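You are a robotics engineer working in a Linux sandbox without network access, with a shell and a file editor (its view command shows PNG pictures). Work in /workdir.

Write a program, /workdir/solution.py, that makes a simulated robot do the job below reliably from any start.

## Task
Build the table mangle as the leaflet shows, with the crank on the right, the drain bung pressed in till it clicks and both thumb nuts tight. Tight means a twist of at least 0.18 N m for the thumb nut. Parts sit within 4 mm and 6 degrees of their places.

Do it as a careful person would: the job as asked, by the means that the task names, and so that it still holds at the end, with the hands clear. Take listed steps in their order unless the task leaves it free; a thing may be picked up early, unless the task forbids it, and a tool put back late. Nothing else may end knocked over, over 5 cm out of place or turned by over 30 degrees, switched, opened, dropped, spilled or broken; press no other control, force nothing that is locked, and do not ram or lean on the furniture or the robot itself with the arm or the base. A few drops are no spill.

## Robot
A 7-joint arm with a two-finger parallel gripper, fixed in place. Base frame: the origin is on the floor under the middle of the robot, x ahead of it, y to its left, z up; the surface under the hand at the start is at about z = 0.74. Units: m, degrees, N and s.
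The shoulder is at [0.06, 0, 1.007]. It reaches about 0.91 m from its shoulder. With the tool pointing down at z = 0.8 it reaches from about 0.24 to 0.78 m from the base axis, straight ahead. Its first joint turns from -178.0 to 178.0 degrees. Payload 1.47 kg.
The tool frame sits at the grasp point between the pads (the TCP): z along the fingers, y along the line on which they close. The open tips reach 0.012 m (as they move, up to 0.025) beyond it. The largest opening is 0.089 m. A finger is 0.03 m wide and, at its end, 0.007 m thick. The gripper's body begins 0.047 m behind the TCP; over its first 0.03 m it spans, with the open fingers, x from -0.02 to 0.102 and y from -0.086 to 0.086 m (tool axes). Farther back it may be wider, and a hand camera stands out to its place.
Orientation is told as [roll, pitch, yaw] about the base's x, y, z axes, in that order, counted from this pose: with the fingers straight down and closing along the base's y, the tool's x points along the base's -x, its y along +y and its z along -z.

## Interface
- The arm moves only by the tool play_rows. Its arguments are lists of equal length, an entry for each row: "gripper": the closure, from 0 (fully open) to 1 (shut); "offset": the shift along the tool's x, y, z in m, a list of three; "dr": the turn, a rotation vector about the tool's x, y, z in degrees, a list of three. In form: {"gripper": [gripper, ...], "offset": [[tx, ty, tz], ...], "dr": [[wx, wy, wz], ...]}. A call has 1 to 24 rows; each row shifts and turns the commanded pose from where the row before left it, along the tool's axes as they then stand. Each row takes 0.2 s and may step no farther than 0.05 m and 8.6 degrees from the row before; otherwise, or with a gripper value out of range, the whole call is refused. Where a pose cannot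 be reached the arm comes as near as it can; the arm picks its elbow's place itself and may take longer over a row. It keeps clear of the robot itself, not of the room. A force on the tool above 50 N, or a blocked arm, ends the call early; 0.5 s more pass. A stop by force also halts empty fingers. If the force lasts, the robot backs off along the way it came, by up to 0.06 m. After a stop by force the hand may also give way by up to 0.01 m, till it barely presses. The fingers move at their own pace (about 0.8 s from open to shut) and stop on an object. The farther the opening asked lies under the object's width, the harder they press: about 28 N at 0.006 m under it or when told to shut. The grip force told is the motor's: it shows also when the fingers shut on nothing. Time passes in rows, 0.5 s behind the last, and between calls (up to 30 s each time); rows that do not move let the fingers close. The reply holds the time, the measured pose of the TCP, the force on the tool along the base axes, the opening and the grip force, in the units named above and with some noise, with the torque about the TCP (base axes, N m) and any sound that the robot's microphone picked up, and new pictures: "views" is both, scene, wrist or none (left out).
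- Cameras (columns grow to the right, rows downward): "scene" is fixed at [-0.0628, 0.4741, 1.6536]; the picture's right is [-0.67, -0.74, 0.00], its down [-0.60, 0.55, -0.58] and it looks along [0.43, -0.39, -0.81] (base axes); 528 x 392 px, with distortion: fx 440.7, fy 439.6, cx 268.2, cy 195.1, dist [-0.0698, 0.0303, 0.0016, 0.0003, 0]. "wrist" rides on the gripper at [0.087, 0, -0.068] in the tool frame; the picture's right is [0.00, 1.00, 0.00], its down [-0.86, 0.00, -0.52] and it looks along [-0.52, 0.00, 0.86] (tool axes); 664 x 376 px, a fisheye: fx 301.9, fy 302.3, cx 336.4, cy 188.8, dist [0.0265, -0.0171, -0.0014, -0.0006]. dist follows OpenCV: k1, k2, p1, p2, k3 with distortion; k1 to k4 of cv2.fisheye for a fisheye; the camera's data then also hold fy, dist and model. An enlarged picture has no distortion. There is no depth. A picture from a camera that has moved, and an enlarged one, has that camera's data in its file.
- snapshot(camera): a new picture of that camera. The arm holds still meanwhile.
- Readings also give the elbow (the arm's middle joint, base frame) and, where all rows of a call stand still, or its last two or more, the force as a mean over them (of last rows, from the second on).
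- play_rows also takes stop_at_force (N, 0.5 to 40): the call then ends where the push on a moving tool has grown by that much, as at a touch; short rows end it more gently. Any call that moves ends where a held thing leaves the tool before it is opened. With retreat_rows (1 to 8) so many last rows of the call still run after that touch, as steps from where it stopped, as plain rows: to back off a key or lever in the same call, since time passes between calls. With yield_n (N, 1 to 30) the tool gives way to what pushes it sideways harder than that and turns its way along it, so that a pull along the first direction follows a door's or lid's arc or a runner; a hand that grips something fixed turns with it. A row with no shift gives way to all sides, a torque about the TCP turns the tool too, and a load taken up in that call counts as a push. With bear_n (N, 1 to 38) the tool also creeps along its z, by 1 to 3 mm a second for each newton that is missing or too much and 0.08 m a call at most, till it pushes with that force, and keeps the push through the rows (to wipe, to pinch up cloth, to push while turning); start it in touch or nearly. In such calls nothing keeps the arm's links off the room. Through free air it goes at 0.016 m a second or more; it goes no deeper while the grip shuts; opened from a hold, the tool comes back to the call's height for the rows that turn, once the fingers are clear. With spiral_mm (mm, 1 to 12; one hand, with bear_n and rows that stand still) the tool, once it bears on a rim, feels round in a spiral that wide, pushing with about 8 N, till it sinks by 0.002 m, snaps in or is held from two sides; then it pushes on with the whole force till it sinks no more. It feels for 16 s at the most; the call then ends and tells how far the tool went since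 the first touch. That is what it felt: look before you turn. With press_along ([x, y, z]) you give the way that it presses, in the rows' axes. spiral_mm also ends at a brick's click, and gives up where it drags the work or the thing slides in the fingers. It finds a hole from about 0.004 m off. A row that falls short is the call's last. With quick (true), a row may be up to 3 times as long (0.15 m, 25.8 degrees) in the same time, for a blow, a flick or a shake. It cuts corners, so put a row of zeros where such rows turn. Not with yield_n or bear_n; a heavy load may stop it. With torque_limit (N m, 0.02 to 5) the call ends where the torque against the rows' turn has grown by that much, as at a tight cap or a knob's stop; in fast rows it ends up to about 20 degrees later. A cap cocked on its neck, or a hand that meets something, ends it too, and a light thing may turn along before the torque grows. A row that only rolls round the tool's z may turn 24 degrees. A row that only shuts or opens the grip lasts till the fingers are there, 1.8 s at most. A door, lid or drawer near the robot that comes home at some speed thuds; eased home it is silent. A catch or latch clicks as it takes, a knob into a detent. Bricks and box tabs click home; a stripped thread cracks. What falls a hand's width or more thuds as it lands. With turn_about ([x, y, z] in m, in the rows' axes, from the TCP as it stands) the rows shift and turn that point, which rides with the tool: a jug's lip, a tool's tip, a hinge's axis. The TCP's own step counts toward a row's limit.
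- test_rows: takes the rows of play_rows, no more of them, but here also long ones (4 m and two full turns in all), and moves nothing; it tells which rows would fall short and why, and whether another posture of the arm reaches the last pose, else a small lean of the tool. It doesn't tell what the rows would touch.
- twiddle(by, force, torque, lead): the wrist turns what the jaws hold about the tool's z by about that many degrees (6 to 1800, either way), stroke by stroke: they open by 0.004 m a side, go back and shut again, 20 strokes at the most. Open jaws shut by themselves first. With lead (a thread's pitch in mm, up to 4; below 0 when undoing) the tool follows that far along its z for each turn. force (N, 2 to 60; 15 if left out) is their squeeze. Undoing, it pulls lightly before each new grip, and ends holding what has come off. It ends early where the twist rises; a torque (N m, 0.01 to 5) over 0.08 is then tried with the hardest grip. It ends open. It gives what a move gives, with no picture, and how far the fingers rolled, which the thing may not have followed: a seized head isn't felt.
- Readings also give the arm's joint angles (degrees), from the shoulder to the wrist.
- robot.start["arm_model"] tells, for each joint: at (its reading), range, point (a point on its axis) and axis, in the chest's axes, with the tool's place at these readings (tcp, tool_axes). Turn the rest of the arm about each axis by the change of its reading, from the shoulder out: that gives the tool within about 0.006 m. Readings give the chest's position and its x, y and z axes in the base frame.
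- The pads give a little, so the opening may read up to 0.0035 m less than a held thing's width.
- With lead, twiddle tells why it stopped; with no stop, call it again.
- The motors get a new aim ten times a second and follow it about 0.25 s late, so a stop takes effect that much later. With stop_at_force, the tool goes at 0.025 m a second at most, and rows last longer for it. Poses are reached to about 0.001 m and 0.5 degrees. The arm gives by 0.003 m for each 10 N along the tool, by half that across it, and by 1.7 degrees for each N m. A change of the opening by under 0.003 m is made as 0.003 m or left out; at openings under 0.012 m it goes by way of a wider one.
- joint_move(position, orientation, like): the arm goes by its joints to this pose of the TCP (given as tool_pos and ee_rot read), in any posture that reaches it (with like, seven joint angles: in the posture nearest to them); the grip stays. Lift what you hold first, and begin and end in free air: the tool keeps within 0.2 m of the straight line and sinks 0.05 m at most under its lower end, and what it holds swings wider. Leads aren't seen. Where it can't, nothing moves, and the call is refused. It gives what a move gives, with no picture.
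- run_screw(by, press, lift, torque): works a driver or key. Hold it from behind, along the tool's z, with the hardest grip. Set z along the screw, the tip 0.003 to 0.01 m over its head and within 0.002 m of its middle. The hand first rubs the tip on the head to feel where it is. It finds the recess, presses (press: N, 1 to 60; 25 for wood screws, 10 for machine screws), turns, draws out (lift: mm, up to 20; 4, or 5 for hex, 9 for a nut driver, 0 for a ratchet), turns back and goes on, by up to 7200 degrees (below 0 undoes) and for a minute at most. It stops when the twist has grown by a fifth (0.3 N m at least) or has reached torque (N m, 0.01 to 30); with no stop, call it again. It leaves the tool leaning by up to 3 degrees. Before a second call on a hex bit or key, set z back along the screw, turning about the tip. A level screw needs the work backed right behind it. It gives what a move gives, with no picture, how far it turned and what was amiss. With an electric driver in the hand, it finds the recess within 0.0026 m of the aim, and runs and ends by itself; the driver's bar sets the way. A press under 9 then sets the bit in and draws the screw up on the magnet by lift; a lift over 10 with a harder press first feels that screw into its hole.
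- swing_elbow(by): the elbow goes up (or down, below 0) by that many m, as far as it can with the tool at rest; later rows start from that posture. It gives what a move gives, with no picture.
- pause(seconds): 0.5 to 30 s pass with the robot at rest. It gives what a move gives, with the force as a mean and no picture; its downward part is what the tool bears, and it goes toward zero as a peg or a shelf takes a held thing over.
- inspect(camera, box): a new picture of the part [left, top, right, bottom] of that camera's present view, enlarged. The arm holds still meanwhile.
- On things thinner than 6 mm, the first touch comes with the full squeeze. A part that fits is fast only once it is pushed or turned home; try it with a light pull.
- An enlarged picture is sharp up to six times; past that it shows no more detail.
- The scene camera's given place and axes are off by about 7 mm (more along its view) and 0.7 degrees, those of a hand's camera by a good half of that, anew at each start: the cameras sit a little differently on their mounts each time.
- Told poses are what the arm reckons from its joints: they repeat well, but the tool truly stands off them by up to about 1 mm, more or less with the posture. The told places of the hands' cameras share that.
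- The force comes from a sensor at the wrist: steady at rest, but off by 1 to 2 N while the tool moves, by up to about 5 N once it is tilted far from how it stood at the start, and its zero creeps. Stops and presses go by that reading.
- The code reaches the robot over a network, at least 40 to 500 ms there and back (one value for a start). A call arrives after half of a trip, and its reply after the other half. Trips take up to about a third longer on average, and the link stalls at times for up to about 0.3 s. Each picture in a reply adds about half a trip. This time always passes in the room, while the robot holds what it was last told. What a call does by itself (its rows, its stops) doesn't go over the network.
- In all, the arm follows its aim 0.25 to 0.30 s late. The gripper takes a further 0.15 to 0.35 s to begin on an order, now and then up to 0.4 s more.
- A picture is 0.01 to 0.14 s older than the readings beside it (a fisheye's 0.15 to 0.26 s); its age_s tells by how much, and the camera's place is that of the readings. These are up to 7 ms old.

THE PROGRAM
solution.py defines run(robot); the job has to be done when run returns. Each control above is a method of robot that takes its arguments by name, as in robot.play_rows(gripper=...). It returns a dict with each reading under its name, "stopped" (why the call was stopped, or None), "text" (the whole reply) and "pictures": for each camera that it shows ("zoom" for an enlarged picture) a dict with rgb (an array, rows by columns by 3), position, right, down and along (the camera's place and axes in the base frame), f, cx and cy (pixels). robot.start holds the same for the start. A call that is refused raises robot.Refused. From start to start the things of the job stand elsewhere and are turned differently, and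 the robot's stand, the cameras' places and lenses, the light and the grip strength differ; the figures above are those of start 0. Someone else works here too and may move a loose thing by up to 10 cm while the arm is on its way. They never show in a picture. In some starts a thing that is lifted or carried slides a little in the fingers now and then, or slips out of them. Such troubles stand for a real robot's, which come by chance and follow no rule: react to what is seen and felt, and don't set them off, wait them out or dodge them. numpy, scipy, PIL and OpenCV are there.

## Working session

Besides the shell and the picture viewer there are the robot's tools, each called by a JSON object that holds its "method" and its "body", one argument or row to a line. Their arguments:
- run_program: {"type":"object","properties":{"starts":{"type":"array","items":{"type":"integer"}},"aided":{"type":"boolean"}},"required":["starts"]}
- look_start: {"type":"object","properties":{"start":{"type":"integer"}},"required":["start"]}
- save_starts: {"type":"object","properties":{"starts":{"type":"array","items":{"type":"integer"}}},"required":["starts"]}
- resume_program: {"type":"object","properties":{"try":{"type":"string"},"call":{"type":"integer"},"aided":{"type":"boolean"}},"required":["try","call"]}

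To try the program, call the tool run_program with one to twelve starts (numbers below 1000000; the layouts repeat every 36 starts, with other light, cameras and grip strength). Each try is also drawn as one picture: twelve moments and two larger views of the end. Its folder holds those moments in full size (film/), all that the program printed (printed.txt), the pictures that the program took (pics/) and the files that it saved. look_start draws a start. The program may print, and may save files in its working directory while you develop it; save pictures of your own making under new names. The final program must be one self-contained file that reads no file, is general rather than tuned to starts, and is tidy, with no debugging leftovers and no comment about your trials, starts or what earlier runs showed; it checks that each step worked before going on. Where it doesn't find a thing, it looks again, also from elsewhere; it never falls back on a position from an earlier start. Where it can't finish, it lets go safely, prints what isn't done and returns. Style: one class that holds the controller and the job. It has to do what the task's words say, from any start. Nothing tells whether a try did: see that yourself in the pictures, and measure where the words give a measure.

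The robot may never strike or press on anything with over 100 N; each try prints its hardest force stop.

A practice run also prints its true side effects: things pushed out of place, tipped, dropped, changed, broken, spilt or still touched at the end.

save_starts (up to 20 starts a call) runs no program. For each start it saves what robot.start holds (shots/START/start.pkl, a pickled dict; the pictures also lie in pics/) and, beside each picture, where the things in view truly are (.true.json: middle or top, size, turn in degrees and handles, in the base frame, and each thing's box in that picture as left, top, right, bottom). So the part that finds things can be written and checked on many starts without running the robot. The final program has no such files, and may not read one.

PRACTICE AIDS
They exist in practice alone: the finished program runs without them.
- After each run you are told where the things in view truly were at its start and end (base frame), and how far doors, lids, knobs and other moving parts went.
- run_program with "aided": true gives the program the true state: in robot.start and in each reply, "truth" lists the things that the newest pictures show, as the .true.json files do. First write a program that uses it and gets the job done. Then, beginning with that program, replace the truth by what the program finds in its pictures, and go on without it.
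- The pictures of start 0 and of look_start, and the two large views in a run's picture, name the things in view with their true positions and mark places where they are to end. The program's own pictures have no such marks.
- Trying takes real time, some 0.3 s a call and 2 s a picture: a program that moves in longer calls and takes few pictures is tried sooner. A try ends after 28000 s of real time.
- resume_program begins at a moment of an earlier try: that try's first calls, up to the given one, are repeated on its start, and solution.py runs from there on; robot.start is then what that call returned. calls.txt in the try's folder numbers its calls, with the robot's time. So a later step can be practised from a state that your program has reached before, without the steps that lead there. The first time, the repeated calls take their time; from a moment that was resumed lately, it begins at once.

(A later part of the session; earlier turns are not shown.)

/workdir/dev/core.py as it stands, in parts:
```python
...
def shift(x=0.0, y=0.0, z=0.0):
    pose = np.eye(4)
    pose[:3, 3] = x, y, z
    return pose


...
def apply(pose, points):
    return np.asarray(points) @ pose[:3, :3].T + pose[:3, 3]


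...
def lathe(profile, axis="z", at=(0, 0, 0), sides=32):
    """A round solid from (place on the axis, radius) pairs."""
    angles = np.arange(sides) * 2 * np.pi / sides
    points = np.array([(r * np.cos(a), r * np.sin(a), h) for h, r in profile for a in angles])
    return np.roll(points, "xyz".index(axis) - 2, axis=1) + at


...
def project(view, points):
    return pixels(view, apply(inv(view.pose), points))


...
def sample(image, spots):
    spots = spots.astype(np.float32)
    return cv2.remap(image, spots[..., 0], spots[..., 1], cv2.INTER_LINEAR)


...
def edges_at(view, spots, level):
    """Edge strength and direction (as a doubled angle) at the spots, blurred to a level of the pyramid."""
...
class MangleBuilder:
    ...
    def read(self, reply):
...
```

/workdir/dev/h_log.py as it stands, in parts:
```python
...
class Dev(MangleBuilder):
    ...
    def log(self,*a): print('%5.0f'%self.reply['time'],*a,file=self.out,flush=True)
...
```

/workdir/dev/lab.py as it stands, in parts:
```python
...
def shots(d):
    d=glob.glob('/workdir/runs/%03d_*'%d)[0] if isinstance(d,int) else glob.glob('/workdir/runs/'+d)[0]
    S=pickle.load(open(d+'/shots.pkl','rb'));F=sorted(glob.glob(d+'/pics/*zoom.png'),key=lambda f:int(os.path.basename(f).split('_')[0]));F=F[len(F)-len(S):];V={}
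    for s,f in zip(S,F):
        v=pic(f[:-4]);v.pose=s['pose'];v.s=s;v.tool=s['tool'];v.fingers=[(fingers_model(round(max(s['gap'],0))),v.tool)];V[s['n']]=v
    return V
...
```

{"method": "run_program", "body": {
  "starts": [0,4,21,22]
}}

```text
start 0: the program ran to its end; ended at 744 s after 404 calls; force stops 0; side effects: none; picture: runs/023_start0/film.png
truly, at the start (base frame, m): drip pan middle [0.33, 0.32, 0.759], turned -90.0 degrees; crank roller middle [0.319, -0.222, 0.771], turned 0.0 degrees; plain roller middle [0.45, 0.3, 0.776], turned -7.0 degrees; bronze bearing middle [0.425, -0.15, 0.762], turned -90.0 degrees; pressure block middle [0.522, -0.268, 0.765], turned 176.0 degrees; pressure spring middle [0.516, -0.139, 0.76], turned 144.0 degrees; bronze bearing middle [0.435, -0.227, 0.762], turned 41.0 degrees; pressure block middle [0.397, -0.294, 0.765], turned 174.0 degrees; pressure spring middle [0.385, -0.229, 0.76], turned 107.0 degrees; top bar middle [0.53, 0.305, 0.763], turned -90.0 degrees; splash guard middle [0.565, -0.24, 0.779], turned -90.0 degrees; thumb nut middle [0.514, -0.201, 0.757], turned 12.0 degrees; thumb nut middle [0.495, -0.33, 0.757], turned -90.0 degrees; drain bung middle [0.3, 0.092, 0.757], turned 50.0 degrees; mangle leaflet middle [0.675, 0.03, 0.883], turned -90.0 degrees; mangle frame middle [0.414, 0.03, 0.846], turned -90.0 degrees
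truly, at the end (base frame, m): drip pan middle [0.411, 0.03, 0.773], turned -90.0 degrees; crank roller middle [0.41, 0.005, 0.803], turned 180.0 degrees; plain roller middle [0.41, 0.03, 0.862], turned -178.0 degrees; bronze bearing middle [0.41, -0.076, 0.812], turned -90.0 degrees; pressure block middle [0.41, -0.075, 0.889], turned -90.0 degrees; pressure spring middle [0.411, -0.076, 0.908], turned -128.0 degrees; bronze bearing middle [0.41, 0.135, 0.812], turned 90.0 degrees; pressure block middle [0.41, 0.134, 0.889], turned -90.0 degrees; pressure spring middle [0.41, 0.134, 0.908], turned -124.0 degrees; top bar middle [0.41, 0.03, 0.926], turned 90.0 degrees; splash guard middle [0.468, 0.031, 0.793], turned 90.0 degrees; thumb nut middle [0.431, -0.075, 0.946], turned -33.0 degrees; thumb nut middle [0.39, 0.135, 0.946], turned -69.0 degrees; drain bung middle [0.384, -0.025, 0.776], turned 42.0 degrees; mangle leaflet middle [0.675, 0.03, 0.883], turned -90.0 degrees; mangle frame middle [0.414, 0.03, 0.846], turned -90.0 degrees
The mangle is built.

start 4: the program ran to its end; ended at 232 s after 126 calls; force stops 0; side effects: none; picture: runs/023_start4/film.png
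truly, at the start (base frame, m): drip pan middle [0.526, -0.055, 0.759], turned 47.0 degrees; crank roller middle [0.14, -0.453, 0.771], turned -45.0 degrees; plain roller middle [0.601, -0.177, 0.776], turned -45.0 degrees; bronze bearing middle [0.285, -0.48, 0.762], turned -2.0 degrees; pressure block middle [0.151, -0.547, 0.765], turned -33.0 degrees; pressure spring middle [0.355, -0.539, 0.76], turned 76.0 degrees; bronze bearing middle [0.274, -0.574, 0.762], turned 44.0 degrees; pressure block middle [0.115, -0.582, 0.765], turned 131.0 degrees; pressure spring middle [0.305, -0.598, 0.76], turned 110.0 degrees; top bar middle [0.661, -0.23, 0.763], turned -135.0 degrees; splash guard middle [0.301, -0.64, 0.779], turned -135.0 degrees; thumb nut middle [0.203, -0.583, 0.757], turned -171.0 degrees; thumb nut middle [0.187, -0.654, 0.757], turned -135.0 degrees; drain bung middle [0.396, -0.143, 0.757], turned 98.0 degrees
truly, at the end (base frame, m): drip pan middle [0.38, -0.34, 0.775], turned -135.0 degrees; crank roller middle [0.14, -0.453, 0.771], turned -45.0 degrees; plain roller middle [0.601, -0.177, 0.776], turned -44.0 degrees; bronze bearing middle [0.285, -0.48, 0.762], turned -2.0 degrees; pressure block middle [0.151, -0.547, 0.765], turned -33.0 degrees; pressure spring middle [0.355, -0.539, 0.76], turned 76.0 degrees; bronze bearing middle [0.274, -0.574, 0.762], turned 44.0 degrees; pressure block middle [0.115, -0.582, 0.765], turned 131.0 degrees; pressure spring middle [0.305, -0.598, 0.76], turned 110.0 degrees; top bar middle [0.661, -0.23, 0.763], turned -135.0 degrees; splash guard middle [0.301, -0.64, 0.779], turned -135.0 degrees; thumb nut middle [0.203, -0.583, 0.757], turned -171.0 degrees; thumb nut middle [0.187, -0.654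, 0.757], turned -135.0 degrees; drain bung middle [0.396, -0.143, 0.757], turned 98.0 degrees; mangle frame middle [0.385, -0.342, 0.846], turned -135.0 degrees; mangle board middle [0.396, -0.354, 0.751], turned -135.0 degrees
Stopped: a step went wrong too often. Not done: the drip pan, the drain bung, the left bearing, the right bearing, the crank roller, the plain roller, the left pressure block, the right pressure block, the left spring, the right spring, the top bar, the left thumb nut, the right thumb nut, the splash guard.

start 21: the program ran to its end; ended at 704 s after 375 calls; force stops 0; side effects: none; picture: runs/023_start21/film.png
truly, at the start (base frame, m): drip pan middle [0.059, 0.535, 0.759], turned -34.0 degrees; crank roller middle [0.418, 0.175, 0.771], turned 45.0 degrees; plain roller middle [0.141, 0.636, 0.776], turned 45.0 degrees; bronze bearing middle [0.474, 0.324, 0.762], turned -61.0 degrees; pressure block middle [0.504, 0.204, 0.765], turned 145.0 degrees; pressure spring middle [0.525, 0.363, 0.76], turned -76.0 degrees; bronze bearing middle [0.541, 0.162, 0.762], turned 133.0 degrees; pressure block middle [0.548, 0.305, 0.765], turned -30.0 degrees; pressure spring middle [0.566, 0.34, 0.76], turned -45.0 degrees; top bar middle [0.194, 0.696, 0.763], turned -45.0 degrees; splash guard middle [0.605, 0.336, 0.779], turned -45.0 degrees; thumb nut middle [0.576, 0.265, 0.757], turned -45.0 degrees; thumb nut middle [0.637, 0.237, 0.757], turned -120.0 degrees; drain bung middle [0.143, 0.382, 0.757], turned 119.0 degrees; mangle frame middle [0.307, 0.42, 0.846], turned -45.0 degrees; mangle board middle [0.318, 0.431, 0.751], turned -45.0 degrees
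truly, at the end (base frame, m): drip pan middle [0.305, 0.418, 0.773], turned -45.0 degrees; crank roller middle [0.324, 0.4, 0.803], turned 45.0 degrees; plain roller middle [0.304, 0.416, 0.862], turned -135.0 degrees; bronze bearing middle [0.23, 0.492, 0.812], turned -45.0 degrees; pressure block middle [0.229, 0.491, 0.889], turned 135.0 degrees; pressure spring middle [0.229, 0.491, 0.907], turned -77.0 degrees; bronze bearing middle [0.378, 0.342, 0.812], turned 135.0 degrees; pressure block middle [0.378, 0.343, 0.889], turned -45.0 degrees; pressure spring middle [0.566, 0.34, 0.76], turned -45.0 degrees; top bar middle [0.304, 0.418, 0.926], turned -45.0 degrees; splash guard middle [0.345, 0.458, 0.793], turned 135.0 degrees; thumb nut middle [0.393, 0.358, 0.946], turned -47.0 degrees; thumb nut middle [0.215, 0.477, 0.946], turned -147.0 degrees; drain bung middle [0.325, 0.359, 0.776], turned 63.0 degrees; mangle frame middle [0.307, 0.42, 0.846], turned -45.0 degrees; mangle board middle [0.318, 0.431, 0.751], turned -45.0 degrees
The mangle is built.

start 22: the program ran to its end; ended at 462 s after 220 calls; force stops 0; side effects: none; picture: runs/023_start22/film.png
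truly, at the start (base frame, m): drip pan middle [0.113, 0.566, 0.759], turned -45.0 degrees; crank roller middle [0.488, 0.175, 0.771], turned 45.0 degrees; plain roller middle [0.212, 0.636, 0.776], turned 45.0 degrees; bronze bearing middle [0.497, 0.309, 0.762], turned 158.0 degrees; pressure block middle [0.571, 0.291, 0.765], turned -55.0 degrees; pressure spring middle [0.524, 0.349, 0.76], turned -127.0 degrees; bronze bearing middle [0.633, 0.332, 0.762], turned 44.0 degrees; pressure block middle [0.64, 0.173, 0.765], turned -45.0 degrees; pressure spring middle [0.549, 0.255, 0.76], turned -136.0 degrees; top bar middle [0.265, 0.697, 0.763], turned -45.0 degrees; splash guard middle [0.675, 0.336, 0.779], turned -45.0 degrees; thumb nut middle [0.662, 0.283, 0.757], turned 54.0 degrees; thumb nut middle [0.689, 0.223, 0.757], turned -45.0 degrees; drain bung middle [0.275, 0.362, 0.757], turned -121.0 degrees; mangle frame middle [0.378, 0.42, 0.846], turned -45.0 degrees; mangle board middle [0.389, 0.431, 0.751], turned -45.0 degrees
truly, at the end (base frame, m): drip pan middle [0.375, 0.419, 0.773], turned -44.0 degrees; crank roller middle [0.488, 0.175, 0.77], turned 45.0 degrees; plain roller middle [0.212, 0.637, 0.776], turned 45.0 degrees; bronze bearing middle [0.497, 0.309, 0.762], turned 158.0 degrees; pressure block middle [0.571, 0.292, 0.765], turned -55.0 degrees; pressure spring middle [0.524, 0.349, 0.76], turned -127.0 degrees; bronze bearing middle [0.633, 0.332, 0.762], turned 44.0 degrees; pressure block middle [0.64, 0.174, 0.765], turned -45.0 degrees; pressure spring middle [0.549, 0.256, 0.76], turned -136.0 degrees; top bar middle [0.265, 0.697, 0.763], turned -45.0 degrees; splash guard middle [0.675, 0.336, 0.779], turned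 -45.0 degrees; thumb nut middle [0.662, 0.283, 0.757], turned 54.0 degrees; thumb nut middle [0.689, 0.223, 0.757], turned -45.0 degrees; drain bung middle [0.394, 0.36, 0.778], turned 70.0 degrees; mangle frame middle [0.378, 0.42, 0.846], turned -45.0 degrees; mangle board middle [0.389, 0.432, 0.751], turned -45.0 degrees
Stopped: a step went wrong too often. Not done: the drain bung, the left bearing, the right bearing, the crank roller, the plain roller, the left pressure block, the right pressure block, the left spring, the right spring, the top bar, the left thumb nut, the right thumb nut, the splash guard.
```

```bash
cd /workdir; cut -c1-220 runs/023_start4/log.txt | head -60; echo; cut -c1-220 runs/023_start22/log.txt | head -90
```

```text
    0 /workdir/runs/023_start4
   36   stock () {} 14 missing [] 18.3s
   36 frame [381.2 -339.4 749.0 | -0.0 -0.0 -135.0] camera [85.4 2.1 -66.2 | -24.4 -24.5 87.4]
   36 == 0 fit_pan () call 18 real 47
   54   ends pic 10 [-302.4 -99.1 -1.2 | 0.4 -0.2 -178.1]
   54   plan cost 10.6 lift 3.0 take [-302.4 -99.1 -1.2 | 0.4 -0.2 -178.1] grip [-26.0 0.0 15.1 | 180.0 0.0 0.0] 0.3s
   64    sink 21.9 left 0.0 F [0.2 0.3 0.2] 
   67   picked pic 11 merit 0.82 firm 0.67 moved [0.3 -0.6 0.8 | -0.5 -0.2 -0.1] gap 85.9 F [ 0.2  0.1 -1.5] grip 27.7
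   80    hold pan pic 12 0.78 623 [ 0.   0.  -0.5] [ 0.  -0.1  0.1] alt 0.78/0.79 [ 0.   0.1 -0.5] [ 0. -0.  0.]
   80    frame 0.83 30 [-1.0 0.7 -0.0 | 0.0 0.0 -0.0]
   91    sink 27.5 left 0.0 F [0.2 0.8 2.3] [0.5 -0.3 17.8 | 0.0 -0.0 -0.1]
   91    carried 24.6 s 692 mm
   99    frame 0.72 679 [-0.0 -0.2 0.3 | 0.0 0.0 -0.0]
   99   seat pan pic 13 merit 0.72 sup 0.71 n 803 off 4.2 [3.2 -2.9 13.6 | -0.5 -0.3 -1.0]
   99 SAY Trouble: the pan is not in its place. pic 13 call 46
  108    frame 0.63 877 [-0.0 0.1 0.2 | 0.0 0.0 -0.0]
  108   seat pan pic 14 merit 0.68 sup 0.70 n 803 off 3.9 [2.9 -2.6 13.9 | -0.5 -0.3 -1.0]
  126     match pan 1.22 sup 0.92 n 918 [1.8 -1.1 34.4 | -178.5 0.0 -2.9] pics [15, 16, 17, 18]
  126   stock () {'fallen': True} ['pan[1.8 -1.1 34.4 | -178.5 0.0 -2.9]'] missing [] 2.2s
  141   FORGET pan [1.8 -1.1 34.4 | -178.5 0.0 -2.9] pic 21 merit 0.79 firm 0.68
  141     match pan 1.08 sup 0.88 n 793 [1.1 -1.0 34.7 | 0.1 179.0 -0.6] pics [19, 20, 21]
  150   ends pic 23 [1.5 -1.3 35.2 | 0.3 178.8 -0.6]
  150   plan None 0.0s
  150 SAY Trouble: the hand has no room to take the pan. pic 23 call 69
  158    frame 0.72 672 [-0.0 -0.3 0.0 | 0.0 0.0 -0.0]
  158   seat pan pic 24 merit 0.68 sup 0.71 n 804 off 3.7 [2.8 -2.4 14.0 | -0.4 -0.4 -0.9]
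  163   ends pic 26 [1.8 -0.7 35.1 | 0.3 178.7 -0.5]
  163   plan None 0.0s
  163 SAY Trouble: the hand has no room to take the pan. pic 26 call 78
  171    frame 0.74 673 [0.1 0.2 -0.0 | 0.0 0.0 0.0]
  171   seat pan pic 27 merit 0.70 sup 0.72 n 804 off 3.6 [2.7 -2.4 14.1 | -0.4 -0.4 -0.9]
  176   ends pic 29 [1.8 -1.1 35.3 | 0.3 178.7 -0.5]
  176   plan None 0.0s
  176 SAY Trouble: the hand has no room to take the pan. pic 29 call 87
  184    frame 0.73 668 [0.2 0.2 0.0 | 0.0 0.0 -0.0]
  184   seat pan pic 30 merit 0.69 sup 0.72 n 803 off 3.6 [2.8 -2.4 14.1 | -0.4 -0.4 -0.9]
  188   ends pic 32 [1.3 -1.0 35.3 | 0.3 178.8 -0.5]
  188   plan None 0.0s
  188 SAY Trouble: the hand has no room to take the pan. pic 32 call 96
  197    frame 0.72 675 [0.1 -0.4 0.1 | 0.0 0.0 -0.0]
  197   seat pan pic 33 merit 0.69 sup 0.72 n 803 off 3.9 [3.0 -2.6 13.8 | -0.5 -0.3 -1.0]
  202   ends pic 35 [1.4 -1.1 35.2 | 0.2 178.7 -0.5]
  202   plan None 0.0s
  202 SAY Trouble: the hand has no room to take the pan. pic 35 call 105
  209    frame 0.75 674 [-0.2 0.6 0.0 | 0.0 0.0 0.0]
  209   seat pan pic 36 merit 0.68 sup 0.70 n 804 off 3.7 [2.7 -2.5 14.0 | -0.4 -0.3 -0.9]
  214   ends pic 38 [1.5 -1.5 35.3 | 0.3 178.7 -0.5]
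  214   plan None 0.0s
  214 SAY Trouble: the hand has no room to take the pan. pic 38 call 114
  222    frame 0.74 675 [0.1 -0.4 0.0 | 0.0 0.0 0.0]
  222   seat pan pic 39 merit 0.70 sup 0.72 n 803 off 3.6 [2.7 -2.4 14.1 | -0.4 -0.4 -0.9]
  227   ends pic 41 [1.4 -0.9 35.3 | 0.3 178.7 -0.4]
  227   plan None 0.0s
  227 SAY Trouble: the hand has no room to take the pan. pic 41 call 123
  227 SAY Stopped: a step went wrong too often. Not done: the drip pan, the drain bung, the left bearing, the right bearing, the crank roller, the plain roller, the left pressure block, the right pressure block, the left
  232 mem 339 cpu 22

    0 /workdir/runs/023_start22
   39   stock () {} 14 missing [] 15.0s
   39 frame [374.9 417.4 749.0 | 0.0 0.0 -45.0] camera [83.1 1.4 -70.3 | -24.6 -24.7 87.7]
   39 == 0 fit_pan () call 18 real 44
   55   ends pic 10 [-289.8 -80.4 -1.0 | -0.2 -0.7 0.2]
   55   plan cost 10.6 lift 3.0 take [-289.8 -80.4 -1.0 | -0.2 -0.7 0.2] grip [26.0 -0.0 15.1 | 0.0 180.0 0.0] 0.3s
   65    sink 21.9 left 0.0 F [ 0.2 -0.3  0. ] 
   70   picked pic 11 merit 0.84 firm 0.76 moved [-0.2 0.6 0.3 | 0.2 0.5 -0.2] gap 86.1 F [ 0.  -0.2 -1.5] grip 27.6
   80    hold pan pic 12 0.87 622 [-0.  -0.2 -0.6] [-0.  -0.1 -0.1] alt 0.87/0.90 [-0.1 -0.3 -0.7] [-0. -0. -0.]
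   80    frame 0.44 52 [0.0 -0.2 -0.0 | 0.0 0.0 -0.0]
   91    sink 28.0 left 0.0 F [-0.2  0.2 -0.2] [-0.4 0.1 16.9 | 0.1 -0.1 -0.1]
   91    carried 22.9 s 670 mm
  100    frame 0.74 679 [-0.1 0.1 0.1 | 0.0 0.0 0.0]
  100   seat pan pic 13 merit 0.87 sup 0.91 n 798 off 0.5 [-0.4 -0.3 13.5 | -0.1 0.0 -0.0]
  100 == 1 fit_bung () call 45 real 109
  106   ends pic 15 [-18.4 -106.5 8.1 | 120.1 14.2 -120.1]
  106   plan cost 20.4 lift 2.2 take [-18.4 -106.5 8.1 | 10.6 -89.5 10.6] grip [20.6 0.0 34.5 | 172.6 0.0 -51.1] 0.3s
  124    sink 18.3 left 0.0 F [ 0.2  0.3 -0.2] 
  128   picked pic 16 merit 0.86 firm 0.90 moved [0.0 0.5 -0.1 | 0.1 0.0 0.0] gap 16.8 F [ 0.2  0.1 -0.3] grip 19.1
  136    hold bung pic 17 0.93 218 [-0.  -0.1 -0. ] [-0. -0.  0.] alt 0.93/0.92 [ 0.2 -0.1 -0.3] [-0. -0.  0.]
  136    frame 1.00 62 [1.2 -0.9 -0.5 | 0.0 0.0 -0.0]
  146    sink 4.3 left 0.0 F [ 0.2 -0.5 -0.2] [54.3 -28.2 14.9 | 0.3 0.3 119.8]
  146    carried 20.0 s 190 mm
  154    frame 0.83 605 [0.1 -0.0 -0.3 | 0.0 0.0 0.0]
  154   seat bung pic 18 merit 1.19 sup 0.88 n 233 off 1.5 [54.1 -29.7 12.9 | -0.3 0.0 -0.8]
  169    sink 17.2 left 13.2 F [-1.  -0.9  2.9] 
  172    sink 11.9 left 11.9 F [-0.5 -0.4  3.8] 
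  173    sink 9.2 left 9.0 F [0.2 0.2 1.1] 
  182    frame 0.81 600 [-0.0 -0.0 0.1 | 0.0 0.0 0.0]
  182   seat bung pic 19 merit 1.06 sup 0.80 n 233 off 0.3 [54.4 -28.2 13.0 | -0.3 0.0 1.0]
  182 SAY Trouble: the bung has not clicked home. pic 19 call 86
  190    frame 0.82 599 [0.2 0.3 -0.1 | 0.0 0.0 0.0]
  190   seat bung pic 20 merit 1.10 sup 0.84 n 233 off 0.3 [54.5 -28.1 13.0 | -0.3 -0.0 0.6]
  207    sink 17.1 left 12.9 F [ 0.1 -0.1  2.2] 
  209    sink 11.6 left 11.6 F [-0.9 -0.3  2.8] 
  211    sink 8.9 left 8.9 F [-0.6  0.7  1.6] 
  220    frame 0.82 601 [-0.0 -0.2 -0.1 | 0.0 0.0 -0.0]
  220   seat bung pic 21 merit 1.06 sup 0.81 n 233 off 0.6 [54.3 -27.9 13.0 | -0.3 -0.0 -1.0]
  220 SAY Trouble: the bung has not clicked home. pic 21 call 104
  229    frame 0.80 602 [-0.3 0.0 0.1 | 0.0 0.0 -0.0]
  229   seat bung pic 22 merit 1.09 sup 0.83 n 233 off 0.6 [54.2 -27.9 13.0 | -0.3 -0.0 -0.1]
  243    sink 17.3 left 12.9 F [0.2 0.5 1.5] 
  246    sink 11.6 left 0.0 F [-2.  -2.7 19. ] 
  247    sink 8.5 left 9.2 F [-1.2 -1.1  3.9] 
  256    frame 0.82 599 [0.4 -0.1 -0.2 | 0.0 0.0 0.0]
  256   seat bung pic 23 merit 1.09 sup 0.82 n 233 off 0.8 [53.9 -28.2 13.0 | -0.3 -0.0 0.5]
  256 SAY Trouble: the bung has not clicked home. pic 23 call 121
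  264    frame 0.82 600 [-0.2 0.3 0.0 | 0.0 0.0 -0.0]
  264   seat bung pic 24 merit 1.10 sup 0.82 n 233 off 0.8 [53.9 -28.2 13.0 | -0.2 -0.0 -1.4]
  279    sink 18.1 left 13.3 F [-0.7 -0.1  2.2] 
  282    sink 12.0 left 11.9 F [-0.3 -0.8  3.1] 
  284    sink 9.2 left 9.3 F [-0.4  0.   2. ] 
  292    frame 0.82 596 [0.0 -0.1 0.0 | 0.0 0.0 -0.0]
  292   seat bung pic 25 merit 1.13 sup 0.85 n 233 off 0.5 [54.2 -28.1 13.0 | -0.2 -0.0 0.4]
  292 SAY Trouble: the bung has not clicked home. pic 25 call 138
  301    frame 0.83 594 [-0.1 0.2 0.0 | 0.0 0.0 0.0]
  301   seat bung pic 26 merit 1.10 sup 0.84 n 233 off 0.6 [54.2 -28.0 13.0 | -0.3 -0.0 0.5]
  323    sink 17.5 left 13.1 F [-0.3 -0.3  2.4] 
  325    sink 11.7 left 0.0 F [-1.5 -2.8 19.4] 
  327    sink 8.5 left 9.3 F [-1.  -1.1  4. ] 
  335    frame 0.84 599 [0.2 -0.2 0.1 | 0.0 0.0 -0.0]
  335   seat bung pic 27 merit 1.19 sup 0.90 n 233 off 0.8 [53.9 -28.0 13.0 | -0.2 -0.1 -0.1]
  335 SAY Trouble: the bung has not clicked home. pic 27 call 159
  344    frame 0.80 599 [-0.1 -0.2 -0.1 | 0.0 0.0 0.0]
  344   seat bung pic 28 merit 1.08 sup 0.82 n 233 off 0.9 [53.8 -28.0 13.0 | -0.3 -0.0 -0.8]
  366    sink 17.4 left 13.1 F [-0.3 -0.1  1.9] 
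  368    sink 11.8 left 11.8 F [-0.1  0.4  2.1] 
  370    sink 9.1 left 9.3 F [-0.9 -0.2  2.1] 
  379    frame 0.83 603 [-0.1 0.1 0.1 | 0.0 0.0 0.0]
  379   seat bung pic 29 merit 1.08 sup 0.82 n 233 off 0.5 [54.3 -28.0 13.0 | -0.3 -0.0 1.0]
  379 SAY Trouble: the bung has not clicked home. pic 29 call 180
  387    frame 0.81 603 [0.2 -0.0 -0.2 | 0.0 0.0 -0.0]
  387   seat bung pic 30 merit 1.07 sup 0.81 n 233 off 0.5 [54.4 -28.0 12.9 | -0.3 -0.0 0.6]
  405    sink 17.3 left 13.3 F [-0.1  0.   1.8] 
  408    sink 12.0 left 12.0 F [ 0.1 -0.1  2.4] 
  410    sink 9.3 left 9.4 F [ 0.  -0.1  1.1] 
  419    frame 0.83 599 [-0.2 0.0 -0.1 | 0.0 0.0 -0.0]
  419   seat bung pic 31 merit 1.14 sup 0.86 n 233 off 0.6 [54.1 -28.0 12.9 | -0.2 -0.0 1.2]
  419 SAY Trouble: the bung has not clicked home. pic 31 call 199
  427    frame 0.82 599 [0.0 0.3 0.0 | 0.0 0.0 -0.0]
  427   seat bung pic 32 merit 1.14 sup 0.87 n 233 off 0.7 [54.1 -28.0 12.9 | -0.3 -0.0 0.3]
  444    sink 17.3 left 13.4 F [-0.6 -0.7  2.3] 
  446    sink 12.0 left 11.9 F [ 0.1 -0.4  0.9] 
  448    sink 9.3 left 9.3 F [0.1 0.1 1.5] 
  457    frame 0.81 599 [0.4 -0.1 -0.0 | 0.0 0.0 -0.0]
  457   seat bung pic 33 merit 1.05 sup 0.81 n 233 off 0.6 [54.0 -28.2 13.0 | -0.2 -0.0 0.1]
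  457 SAY Trouble: the bung has not clicked home. pic 33 call 217
  457 SAY Stopped: a step went wrong too often. Not done: the drain bung, the left bearing, the right bearing, the crank roller, the plain roller, the left pressure block, the right pressure block, the left spring, the r
  462 mem 339 cpu 20
```

```bash
cd /workdir; grep -n 'SAY\|SLIP\|==\|seat\|FORGET\|crank\|mem\|stock' runs/023_start21/log.txt | cut -c1-200; echo; grep -n 'SAY\|SLIP\|seat\|FORGET\|crank\|mem\|stock' runs/023_start0/log.txt | cut -c1-200; sed -n '/fit_guard/,$p' runs/023_start0/log.txt | cut -c1-200
```

```text
2:   35   stock () {} 14 missing [] 14.8s
4:   35 == 0 fit_pan () call 18 real 44
14:   90   seat pan pic 13 merit 0.95 sup 0.93 n 789 off 0.8 [0.8 0.0 13.3 | -0.1 -0.2 -0.1]
15:   90 == 1 fit_bung () call 44 real 99
33:  171   seat bung pic 22 merit 1.06 sup 0.83 n 232 off 2.4 [56.0 -30.5 13.0 | -0.1 -0.2 0.2]
39:  197   seat bung pic 23 merit 1.04 sup 0.81 n 229 off 0.6 [55.7 -27.5 13.0 | -0.1 -0.1 0.4]
40:  197 == 2 fit_bearing (-1,) call 104 real 213
49:  238   seat bearing pic 27 merit 1.19 sup 0.97 n 502 off 0.7 [-104.7 0.6 50.2 | 0.1 0.2 -1.2]
50:  238 == 3 fit_bearing (1,) call 126 real 269
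59:  274   seat bearing pic 31 merit 1.11 sup 0.92 n 564 off 0.5 [105.3 0.2 50.3 | -0.0 -0.0 -0.2]
60:  274 == 4 fit_crank_roller () call 146 real 320
64:  309    hold crank roller pic 34 0.87 270 [0.  0.1 0.2] [-0.   0.  -0.1] alt 0.87/0.89 [0.  0.1 0.2] [-0.  0. -0.]
69:  327   seat crank roller pic 35 merit 0.55 sup 0.65 n 489 off 0.2 [-0.2 0.4 69.2 | -20.1 0.4 -0.5]
70:  332   crank 55.6 pic 36
71:  350   crank -2.8 pic 37
72:  350 == 5 fit_plain_roller () call 182 real 412
81:  396   seat plain roller pic 41 merit 0.95 sup 0.93 n 393 off 0.7 [0.7 0.2 113.2 | 0.0 -0.0 0.0]
82:  396 == 6 fit_block (-1,) call 205 real 473
91:  433   seat block pic 45 merit 0.95 sup 0.86 n 480 off 0.8 [-105.6 -0.4 124.2 | 0.2 0.1 -1.2]
92:  433 == 7 fit_block (1,) call 225 real 532
101:  472   seat block pic 49 merit 0.78 sup 0.88 n 535 off 0.8 [105.6 -0.4 124.1 | 0.2 -0.0 0.0]
102:  472 == 8 fit_spring (-1,) call 247 real 580
111:  512   seat spring pic 53 merit 0.84 sup 0.72 n 121 off 2.6 [-106.7 -1.9 147.9 | -0.1 0.0 0.1]
112:  512 == 9 fit_spring (1,) call 269 real 626
114:  523   FORGET spring [239.4 130.2 -0.3 | 0.0 0.0 13.0] pic 55 merit 0.00 firm 0.00
115:  523 SAY Trouble: the spring is not where it was. pic 55 call 273
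117:  533   seat spring pic 56 merit 0.23 sup 0.38 n 122 off 2.9 [103.8 -2.6 148.2 | -0.0 -0.0 -0.2]
118:  533 == 10 fit_bar () call 278 real 648
127:  572   seat bar pic 60 merit 1.42 sup 0.99 n 451 off 1.2 [-1.1 0.4 171.1 | -0.1 -0.1 0.1]
128:  572 == 11 fit_nut (-1,) call 299 real 708
137:  616   seat nut pic 64 merit 0.20 sup 0.34 n 265 off 3.0 [-107.8 -21.4 182.9 | 0.0 -0.2 1.0]
138:  616 == 12 fit_nut (1,) call 323 real 773
147:  648   seat nut pic 68 merit 0.22 sup 0.39 n 266 off 2.8 [107.8 20.7 183.1 | 0.1 0.1 -0.2]
148:  648 == 13 fit_guard () call 343 real 818
156:  699   seat guard pic 72 merit 1.45 sup 1.00 n 284 off 1.3 [-0.1 56.3 13.4 | -0.8 -0.2 0.2]
157:  699 SAY The mangle is built. pic 72 call 372
158:  704 mem 339 cpu 33

2:   35   stock () {} 14 missing [] 13.2s
14:   86   seat pan pic 13 merit 0.92 sup 0.92 n 796 off 0.3 [-0.3 0.0 13.3 | 0.1 -0.1 0.1]
33:  161   seat bung pic 22 merit 1.09 sup 0.86 n 214 off 2.1 [54.7 -29.9 13.2 | 0.2 -0.1 -0.2]
37:  181   seat bung pic 23 merit 1.19 sup 0.88 n 233 off 0.5 [54.5 -27.5 12.9 | 0.2 -0.1 0.3]
48:  230   seat bearing pic 27 merit 1.21 sup 1.00 n 521 off 0.7 [-104.6 0.6 50.1 | 0.1 0.1 -0.3]
58:  264   seat bearing pic 31 merit 1.17 sup 0.97 n 575 off 0.7 [105.6 0.4 50.2 | -0.0 -0.0 -0.1]
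59:  264 == 4 fit_crank_roller () call 145 real 311
63:  289    hold crank roller pic 34 0.86 183 [-0.  -0.5 -0.2] [-0.  -0.1 -0.1] alt 0.86/0.87 [-0.1 -0.5 -0.2] [ 0. -0. -0.]
68:  310   seat crank roller pic 35 merit 0.61 sup 0.76 n 497 off 2.5 [-2.3 1.0 69.1 | -20.0 0.1 -0.0]
69:  314   crank 56.0 pic 36
70:  332   crank -2.4 pic 37
80:  385   seat plain roller pic 41 merit 0.82 sup 0.88 n 390 off 0.4 [-0.2 -0.3 113.1 | 0.0 0.0 0.0]
93:  440   seat block pic 46 merit 0.84 sup 0.88 n 487 off 0.2 [-104.9 0.1 124.2 | -0.1 0.1 -0.2]
103:  482   seat block pic 50 merit 0.70 sup 0.89 n 540 off 0.4 [105.3 0.2 124.1 | -0.2 -0.1 -0.1]
113:  527   seat spring pic 54 merit 0.54 sup 0.57 n 122 off 2.3 [-105.0 -2.3 148.1 | -0.1 -0.1 0.7]
123:  567   seat spring pic 58 merit 0.35 sup 0.47 n 118 off 1.9 [106.7 -0.7 147.9 | -0.3 0.1 -1.5]
133:  618   seat bar pic 62 merit 1.35 sup 0.99 n 457 off 0.4 [0.1 0.4 171.0 | -0.0 0.0 0.1]
143:  660   seat nut pic 66 merit 0.15 sup 0.27 n 266 off 2.3 [-107.1 -21.3 182.8 | -0.1 -0.4 1.0]
153:  693   seat nut pic 70 merit 0.18 sup 0.33 n 263 off 2.9 [107.9 20.3 182.9 | 0.1 0.0 0.6]
162:  739   seat guard pic 74 merit 1.43 sup 0.99 n 283 off 1.0 [-0.7 57.0 13.4 | -0.7 -0.0 -0.0]
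163:  739 SAY The mangle is built. pic 74 call 401
164:  744 mem 339 cpu 33
  693 == 13 fit_guard () call 375 real 914
  697   plan cost 2.9 lift 0.0 take [269.5 154.5 0.2 | -0.4 0.8 -0.0] grip [0.0 0.0 59.7 | 180.0 0.0 0.0] 0.1s
  705    sink 30.3 left 0.0 F [0.2 0.2 0.2] 
  708   picked pic 72 merit 1.16 firm 0.68 moved [0.1 -0.9 1.0 | -0.2 -0.3 0.0] gap 4.8 F [ 0.6  0.5 -0.1] grip 26.6
  720    hold guard pic 73 0.73 335 [-0.  -0.3 -0.7] [ 0.1 -0.  -0.1] alt 0.73/0.81 [ 0.5 -0.3 -0.9] [ 0.  1. -0.]
  720    frame 0.69 223 [-0.5 -0.6 0.1 | 0.0 0.0 -0.0]
  729    carried 21.7 s 402 mm
  739    frame 0.81 449 [-0.1 0.9 0.1 | 0.0 0.0 0.0]
  739   seat guard pic 74 merit 1.43 sup 0.99 n 283 off 1.0 [-0.7 57.0 13.4 | -0.7 -0.0 -0.0]
  739 SAY The mangle is built. pic 74 call 401
  744 mem 339 cpu 33
```

```bash
cd /workdir; sed -n 15,40p runs/023_start21/log.txt | cut -c1-200; sed -n 30,38p runs/023_start0/log.txt | cut -c1-200; sed -n 102,118p runs/023_start21/log.txt | cut -c1-200; cat dev/show.py; python3 dev/show.py 023_start21 53r,54,55,56r 2 520
```

```text
   90 == 1 fit_bung () call 44 real 99
   96   ends pic 15 [-92.3 -151.4 8.1 | -57.1 76.3 57.1]
   96   plan None 0.0s
   96   move aside [-92.3 -151.4 8.1 | -57.1 76.3 57.1] -> [-47.4 128.1 8.5 | 120.0 14.4 -120.0] grip [-21.0 0.0 13.0 | 127.3 -0.0 127.3] 0.7s
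  105    sink 16.1 left 0.0 F [ 0.2 -0.3  0.3] 
  109   picked pic 16 merit 1.13 firm 0.80 moved [-0.1 0.4 -0.7 | 0.1 0.0 -0.0] gap 16.8 F [-0.3 -0.1  0.4] grip 17.7
  116    hold bung pic 17 0.87 183 [-0.   0.3 -0.2] [-0.  -0.  -0.1] alt 0.87/0.86 [-0.   0.3 -0.2] [-0. -0. -0.]
  120    sink 17.0 left 2.2 F [0.  0.1 0.6] [-47.4 128.6 8.2 | 119.9 14.6 -119.9]
  120    carried 11.9 s 322 mm
  130   ends pic 19 [-46.9 128.0 8.3 | 120.4 13.7 -120.4]
  130   plan cost 16.5 lift 2.2 take [-46.9 128.0 8.3 | 10.2 -89.6 10.2] grip [20.6 0.0 34.5 | 172.6 0.0 -51.1] 0.3s
  145    sink 18.1 left 0.0 F [ 0.1 -0.7  1.2] 
  149   picked pic 20 merit 0.72 firm 0.79 moved [-0.1 0.1 0.9 | 0.4 -0.0 0.0] gap 16.8 F [ 0.1 -0.5  1. ] grip 16.9
  156    hold bung pic 21 0.76 218 [ 0.  -0.2  0. ] [ 0. -0. -0.] alt 0.76/0.71 [ 0.5 -0.3 -1. ] [ 0.  9. -0.]
  156    frame 1.00 59 [0.9 -0.6 -0.2 | 0.0 0.0 0.0]
  164    sink 4.5 left 0.0 F [-0.1 -0.3  0.6] [55.6 -28.1 15.6 | -0.6 0.0 119.7]
  164    carried 17.0 s 231 mm
  171    frame 0.78 518 [-0.1 -0.3 -0.2 | 0.0 0.0 0.0]
  171   seat bung pic 22 merit 1.06 sup 0.83 n 232 off 2.4 [56.0 -30.5 13.0 | -0.1 -0.2 0.2]
  185    sink 17.2 left 12.3 F [0.1 0.2 3.2] 
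  188    sink 11.0 left 0.0 F [-0.6 -3.2 20.2] 
  189    ROBOT heard: snap
  189    sink 7.5 left 7.2 F [-0.3 -0.8  4. ] 
  197    frame 0.77 990 [0.4 0.0 -0.3 | 0.0 0.0 0.0]
  197   seat bung pic 23 merit 1.04 sup 0.81 n 229 off 0.6 [55.7 -27.5 13.0 | -0.1 -0.1 0.4]
  197 == 2 fit_bearing (-1,) call 104 real 213
  155    sink 4.7 left 0.0 F [ 0.1 -0.5  1.4] [54.7 -27.5 15.6 | -0.1 -0.2 120.2]
  155    carried 10.2 s 228 mm
  161    frame 0.68 760 [0.5 -0.6 0.2 | 0.0 0.0 0.0]
  161   seat bung pic 22 merit 1.09 sup 0.86 n 214 off 2.1 [54.7 -29.9 13.2 | 0.2 -0.1 -0.2]
  174    ROBOT heard: snap
  174    sink 17.3 left 11.4 F [-0.3  0.3  0.3] 
  181    frame 0.85 553 [-0.3 0.8 -0.2 | 0.0 0.0 -0.0]
  181   seat bung pic 23 merit 1.19 sup 0.88 n 233 off 0.5 [54.5 -27.5 12.9 | 0.2 -0.1 0.3]
  181 == 2 fit_bearing (-1,) call 98 real 194
  472 == 8 fit_spring (-1,) call 247 real 580
  476   plan cost 11.5 lift 7.7 take [194.0 117.7 -0.3 | 0.0 0.0 67.3] grip [0.0 0.0 41.5 | 180.0 0.0 0.0] 3.1s
  487    sink 8.1 left 0.0 F [-0.1  0.3  0.4] 
  490   picked pic 51 merit 0.86 firm 0.89 moved [-0.5 -0.6 -0.2 | 0.0 0.0 2.2] gap 15.1 F [0.1 0.3 0.3] grip 18.8
  497    hold spring pic 52 0.95 106 [ 0.   0.6 -0.6] [-0.  0.  0.] alt 0.95/0.96 [ 0.3  0.5 -1.4] [-0. -0.  0.]
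  497    frame 0.94 245 [0.5 -0.3 -0.1 | 0.0 0.0 0.0]
  504    sink 18.5 left 0.0 F [0.2 0.1 0.6] [-104.8 -0.4 155.5 | -0.1 -0.1 75.1]
  504    carried 14.4 s 578 mm
  512    frame 0.87 668 [0.3 0.9 -0.0 | 0.0 0.0 -0.0]
  512   seat spring pic 53 merit 0.84 sup 0.72 n 121 off 2.6 [-106.7 -1.9 147.9 | -0.1 0.0 0.1]
  512 == 9 fit_spring (1,) call 269 real 626
  517   plan cost 12.2 lift 7.7 take [239.4 130.2 -0.3 | 0.0 0.0 88.0] grip [0.0 0.0 41.5 | 180.0 0.0 0.0] 2.7s
  523   FORGET spring [239.4 130.2 -0.3 | 0.0 0.0 13.0] pic 55 merit 0.00 firm 0.00
  523 SAY Trouble: the spring is not where it was. pic 55 call 273
  533    frame 0.80 573 [-0.5 -0.4 -0.0 | 0.0 0.0 -0.1]
  533   seat spring pic 56 merit 0.23 sup 0.38 n 122 off 2.9 [103.8 -2.6 148.2 | -0.0 -0.0 -0.2]
  533 == 10 fit_bar () call 278 real 648
# usage: show.py RUN n1,n2,... [cols] [size] [gamma]; a number with r after it is shown raw
exec(open('/workdir/dev/lab.py').read())
a=sys.argv;V=shots(int(a[1]) if a[1].isdigit() else a[1])
sheet([over(V[int(n.rstrip('r'))],float(a[5]) if len(a)>5 else 0.8,not n.endswith('r')) for n in a[2].split(',')],int(a[3]) if len(a)>3 else 3,int(a[4]) if len(a)>4 else 500)
```

View /tmp/a.png

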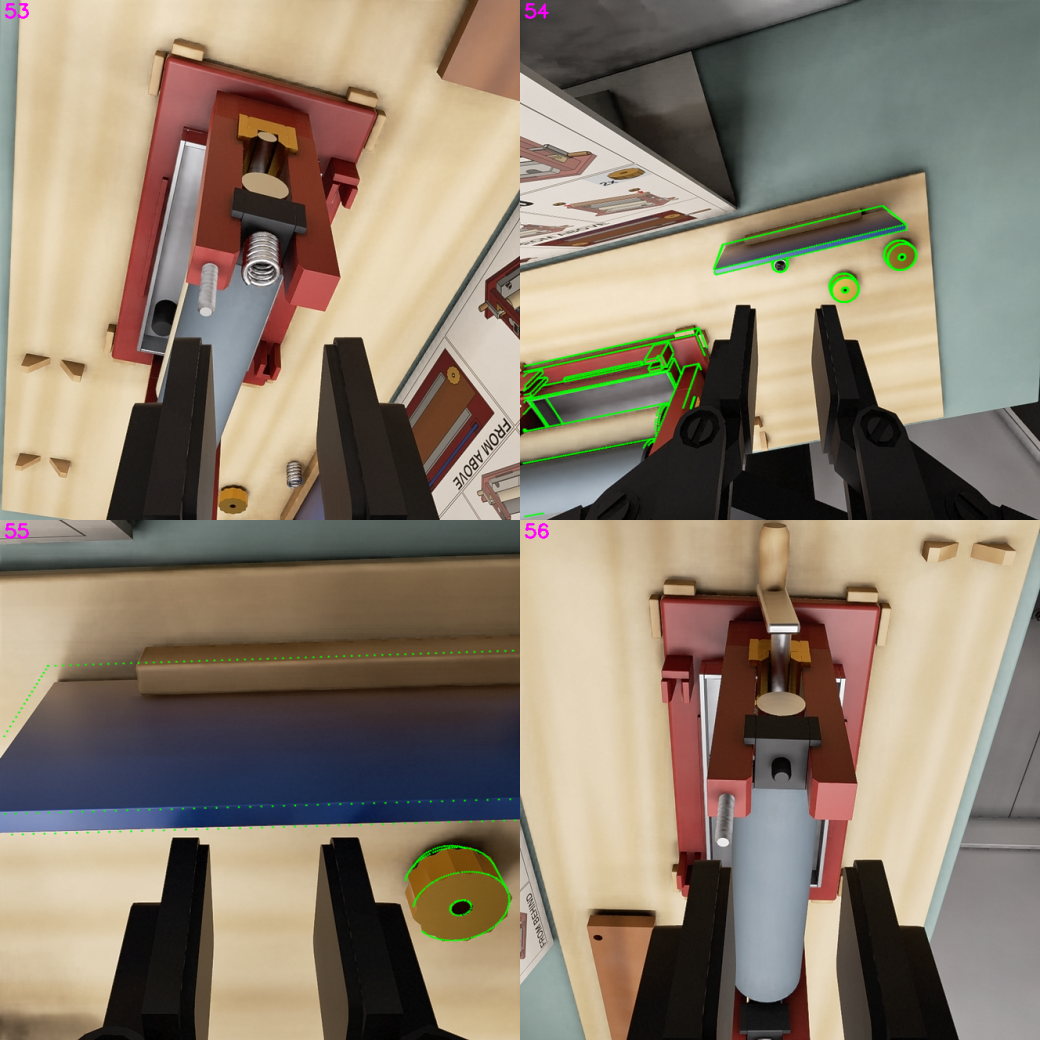

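```bash
cd /workdir; sed -n 1,60p dev/lab.py | cut -c1-200; cat > dev/t8.py <<'E'
exec(open('/workdir/dev/lab.py').read())
import glob,re
for f in sorted(glob.glob('runs/02[123]_*/log.txt')):
    run=f.split('/')[1]
    L=[(m.group(1),int(m.group(2)),float(m.group(3)),float(m.group(4))) for m in re.finditer(r'seat (spring|block) pic (\d+) merit (\S+) .*?\[(\S+)',open(f).read())]
    if not L: continue
    try: V=shots(run)
    except Exception as e: print(run,e); continue
    for k,n,merit,x in L:
        v=V[n]; seat=v.frame@shift(np.sign(x)*105,0,148)
        pts=apply(seat,lathe([(h,r) for h in range(4,21,2) for r in (2,4,6)],sides=12))
        e=norm(edges_at(v,project(v,pts)[None],0)[0],axis=1)
        dy,dx=np.gradient(v.tone[...,1]); g=sample(np.hypot(dx,dy),project(v,pts)[None])[0]
        print(run,k,n,merit,'edge mean %.2f med %.2f q25 %.2f'%(e.mean(),np.median(e),np.percentile(e,25)),'grad med %.3f'%np.median(g))
E
python3 dev/t8.py
```

```text
import sys,time,pickle,json,glob,os
exec(''.join(open(f).read() for f in sorted(glob.glob('/workdir/src/[a-y]_*.py'))))
cv2.setNumThreads(1)
def pic(p):
    d=json.load(open(p+'.json'));d['rgb']=cv2.imread(p+'.png')[...,::-1].copy();v=view_of(d);v.told=v.pose;v.rgb=d['rgb'];return v
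def survey(d):
    S=pickle.load(open(d+'/survey.pkl','rb'));V=[pic(f[:-4]) for f in sorted(glob.glob(d+'/pics/*zoom.png'))]
    if len(V)>len(S['views']): del V[11]
    for v,s in zip(V,S['views']):
        v.pose=v.told@S['mount'];v.tool=s['tool'];v.gap=s.get('gap',88.8);v.fingers=[(fingers_model(round(max(v.gap,0))),v.tool)]
    return S,V
def draw(v,items,blockers=(),im=None,col=(0,255,0),gamma=1):
    if im is None: im=(255*(v.rgb[...,::-1]/255)**gamma).astype(np.uint8).copy()
    for m,T in items:
        P,_,_=outline(v,m,T,blockers,3000)
        for u in project(v,P): cv2.circle(im,tuple(int(round(a*16)) for a in u),10,col,-1,cv2.LINE_AA,4)
    return im
def sheet(ims,cols=3,size=None,path='/tmp/a.png',flip=False):
    if size: ims=[cv2.resize(i,(size,size),interpolation=cv2.INTER_AREA) for i in ims]
    if flip: ims=[i[::-1,::-1] for i in ims]
    while len(ims)%cols: ims.append(np.zeros_like(ims[0]))
    cv2.imwrite(path,np.vstack([np.hstack(ims[i:i+cols]) for i in range(0,len(ims),cols)]))
NAMES={'drip pan':'pan','crank roller':'crank roller','plain roller':'plain roller','bronze bearing':'bearing','pressure block':'block','pressure spring':'spring','top bar':'bar','splash guard':'guard
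def truth(n):
    t={(x['name'],tuple(x['centre'])):x for c in ('scene','wrist') for x in json.load(open(f'/workdir/shots/{n%36}/pics/000_{c}.true.json'))['things']}
    return [dict(x,name=NAMES[x['name']],c=np.array(x['centre'])*1000) for x in t.values() if x['name'] in NAMES]
def runs(): return [(int(d.split('start')[1]),d) for d in sorted(glob.glob('/workdir/runs/01[01]_*'))]
def shots(d):
    d=glob.glob('/workdir/runs/%03d_*'%d)[0] if isinstance(d,int) else glob.glob('/workdir/runs/'+d)[0]
    S=pickle.load(open(d+'/shots.pkl','rb'));F=sorted(glob.glob(d+'/pics/*zoom.png'),key=lambda f:int(os.path.basename(f).split('_')[0]));F=F[len(F)-len(S):];V={}
    for s,f in zip(S,F):
        v=pic(f[:-4]);v.pose=s['pose'];v.s=s;v.tool=s['tool'];v.fingers=[(fingers_model(round(max(s['gap'],0))),v.tool)];V[s['n']]=v
    return V
_K={}
def K():
    if not _K: _K.update(kit()); _K['frame']=model_of(frame_solids(),2)
    return _K
def over(v,gamma=0.8,lines=True):
    s=v.s;k=K();items=[(k['frame'],s['frame'])]+[(k[n].model,p) for n,p,_ in s['parts']]
    held=[(k[s['held'][0]].model,s['tool']@s['held'][1])] if s['held'] else []
    im=draw(v,[],gamma=gamma)
    if lines:
        for i,it in enumerate(items+held): im=draw(v,[it],[o for j,o in enumerate(items+held) if j!=i],im,(0,255,0) if i<len(items) else (0,255,255))
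    cv2.putText(im,str(s['n']),(5,22),0,0.8,(255,0,255),2);return imTraceback (most recent call last):
  File "/workdir/dev/t8.py", line 10, in <module>
    v=V[n]; seat=v.frame@shift(np.sign(x)*105,0,148)
                 ^^^^^^^
AttributeError: 'types.SimpleNamespace' object has no attribute 'frame'
```

```bash
cd /workdir; sed -i "s/seat=v.frame@/seat=v.s['frame']@/" dev/t8.py; python3 dev/t8.py
```

```text
022_start2 block 54 0.93 edge mean 0.33 med 0.24 q25 0.06 grad med 0.015
022_start2 block 58 0.69 edge mean 0.32 med 0.18 q25 0.05 grad med 0.013
022_start2 spring 62 0.41 edge mean 0.63 med 0.64 q25 0.48 grad med 0.145
022_start2 spring 66 0.71 edge mean 0.68 med 0.71 q25 0.57 grad med 0.162
022_start2 spring 70 0.69 edge mean 0.68 med 0.72 q25 0.56 grad med 0.182
022_start4 block 43 0.77 edge mean 0.36 med 0.25 q25 0.05 grad med 0.014
022_start4 block 47 0.6 edge mean 0.32 med 0.20 q25 0.04 grad med 0.009
022_start4 spring 51 0.81 edge mean 0.61 med 0.64 q25 0.45 grad med 0.120
022_start4 spring 55 0.89 edge mean 0.64 med 0.71 q25 0.47 grad med 0.127
023_start0 block 46 0.84 edge mean 0.37 med 0.27 q25 0.09 grad med 0.014
023_start0 block 50 0.7 edge mean 0.28 med 0.16 q25 0.03 grad med 0.009
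023_start0 spring 54 0.54 edge mean 0.64 med 0.67 q25 0.49 grad med 0.169
023_start0 spring 58 0.35 edge mean 0.68 med 0.73 q25 0.58 grad med 0.206
023_start21 block 45 0.95 edge mean 0.33 med 0.24 q25 0.05 grad med 0.013
023_start21 block 49 0.78 edge mean 0.30 med 0.17 q25 0.04 grad med 0.009
023_start21 spring 53 0.84 edge mean 0.67 med 0.71 q25 0.54 grad med 0.169
023_start21 spring 56 0.23 edge mean 0.30 med 0.17 q25 0.03 grad med 0.009
```

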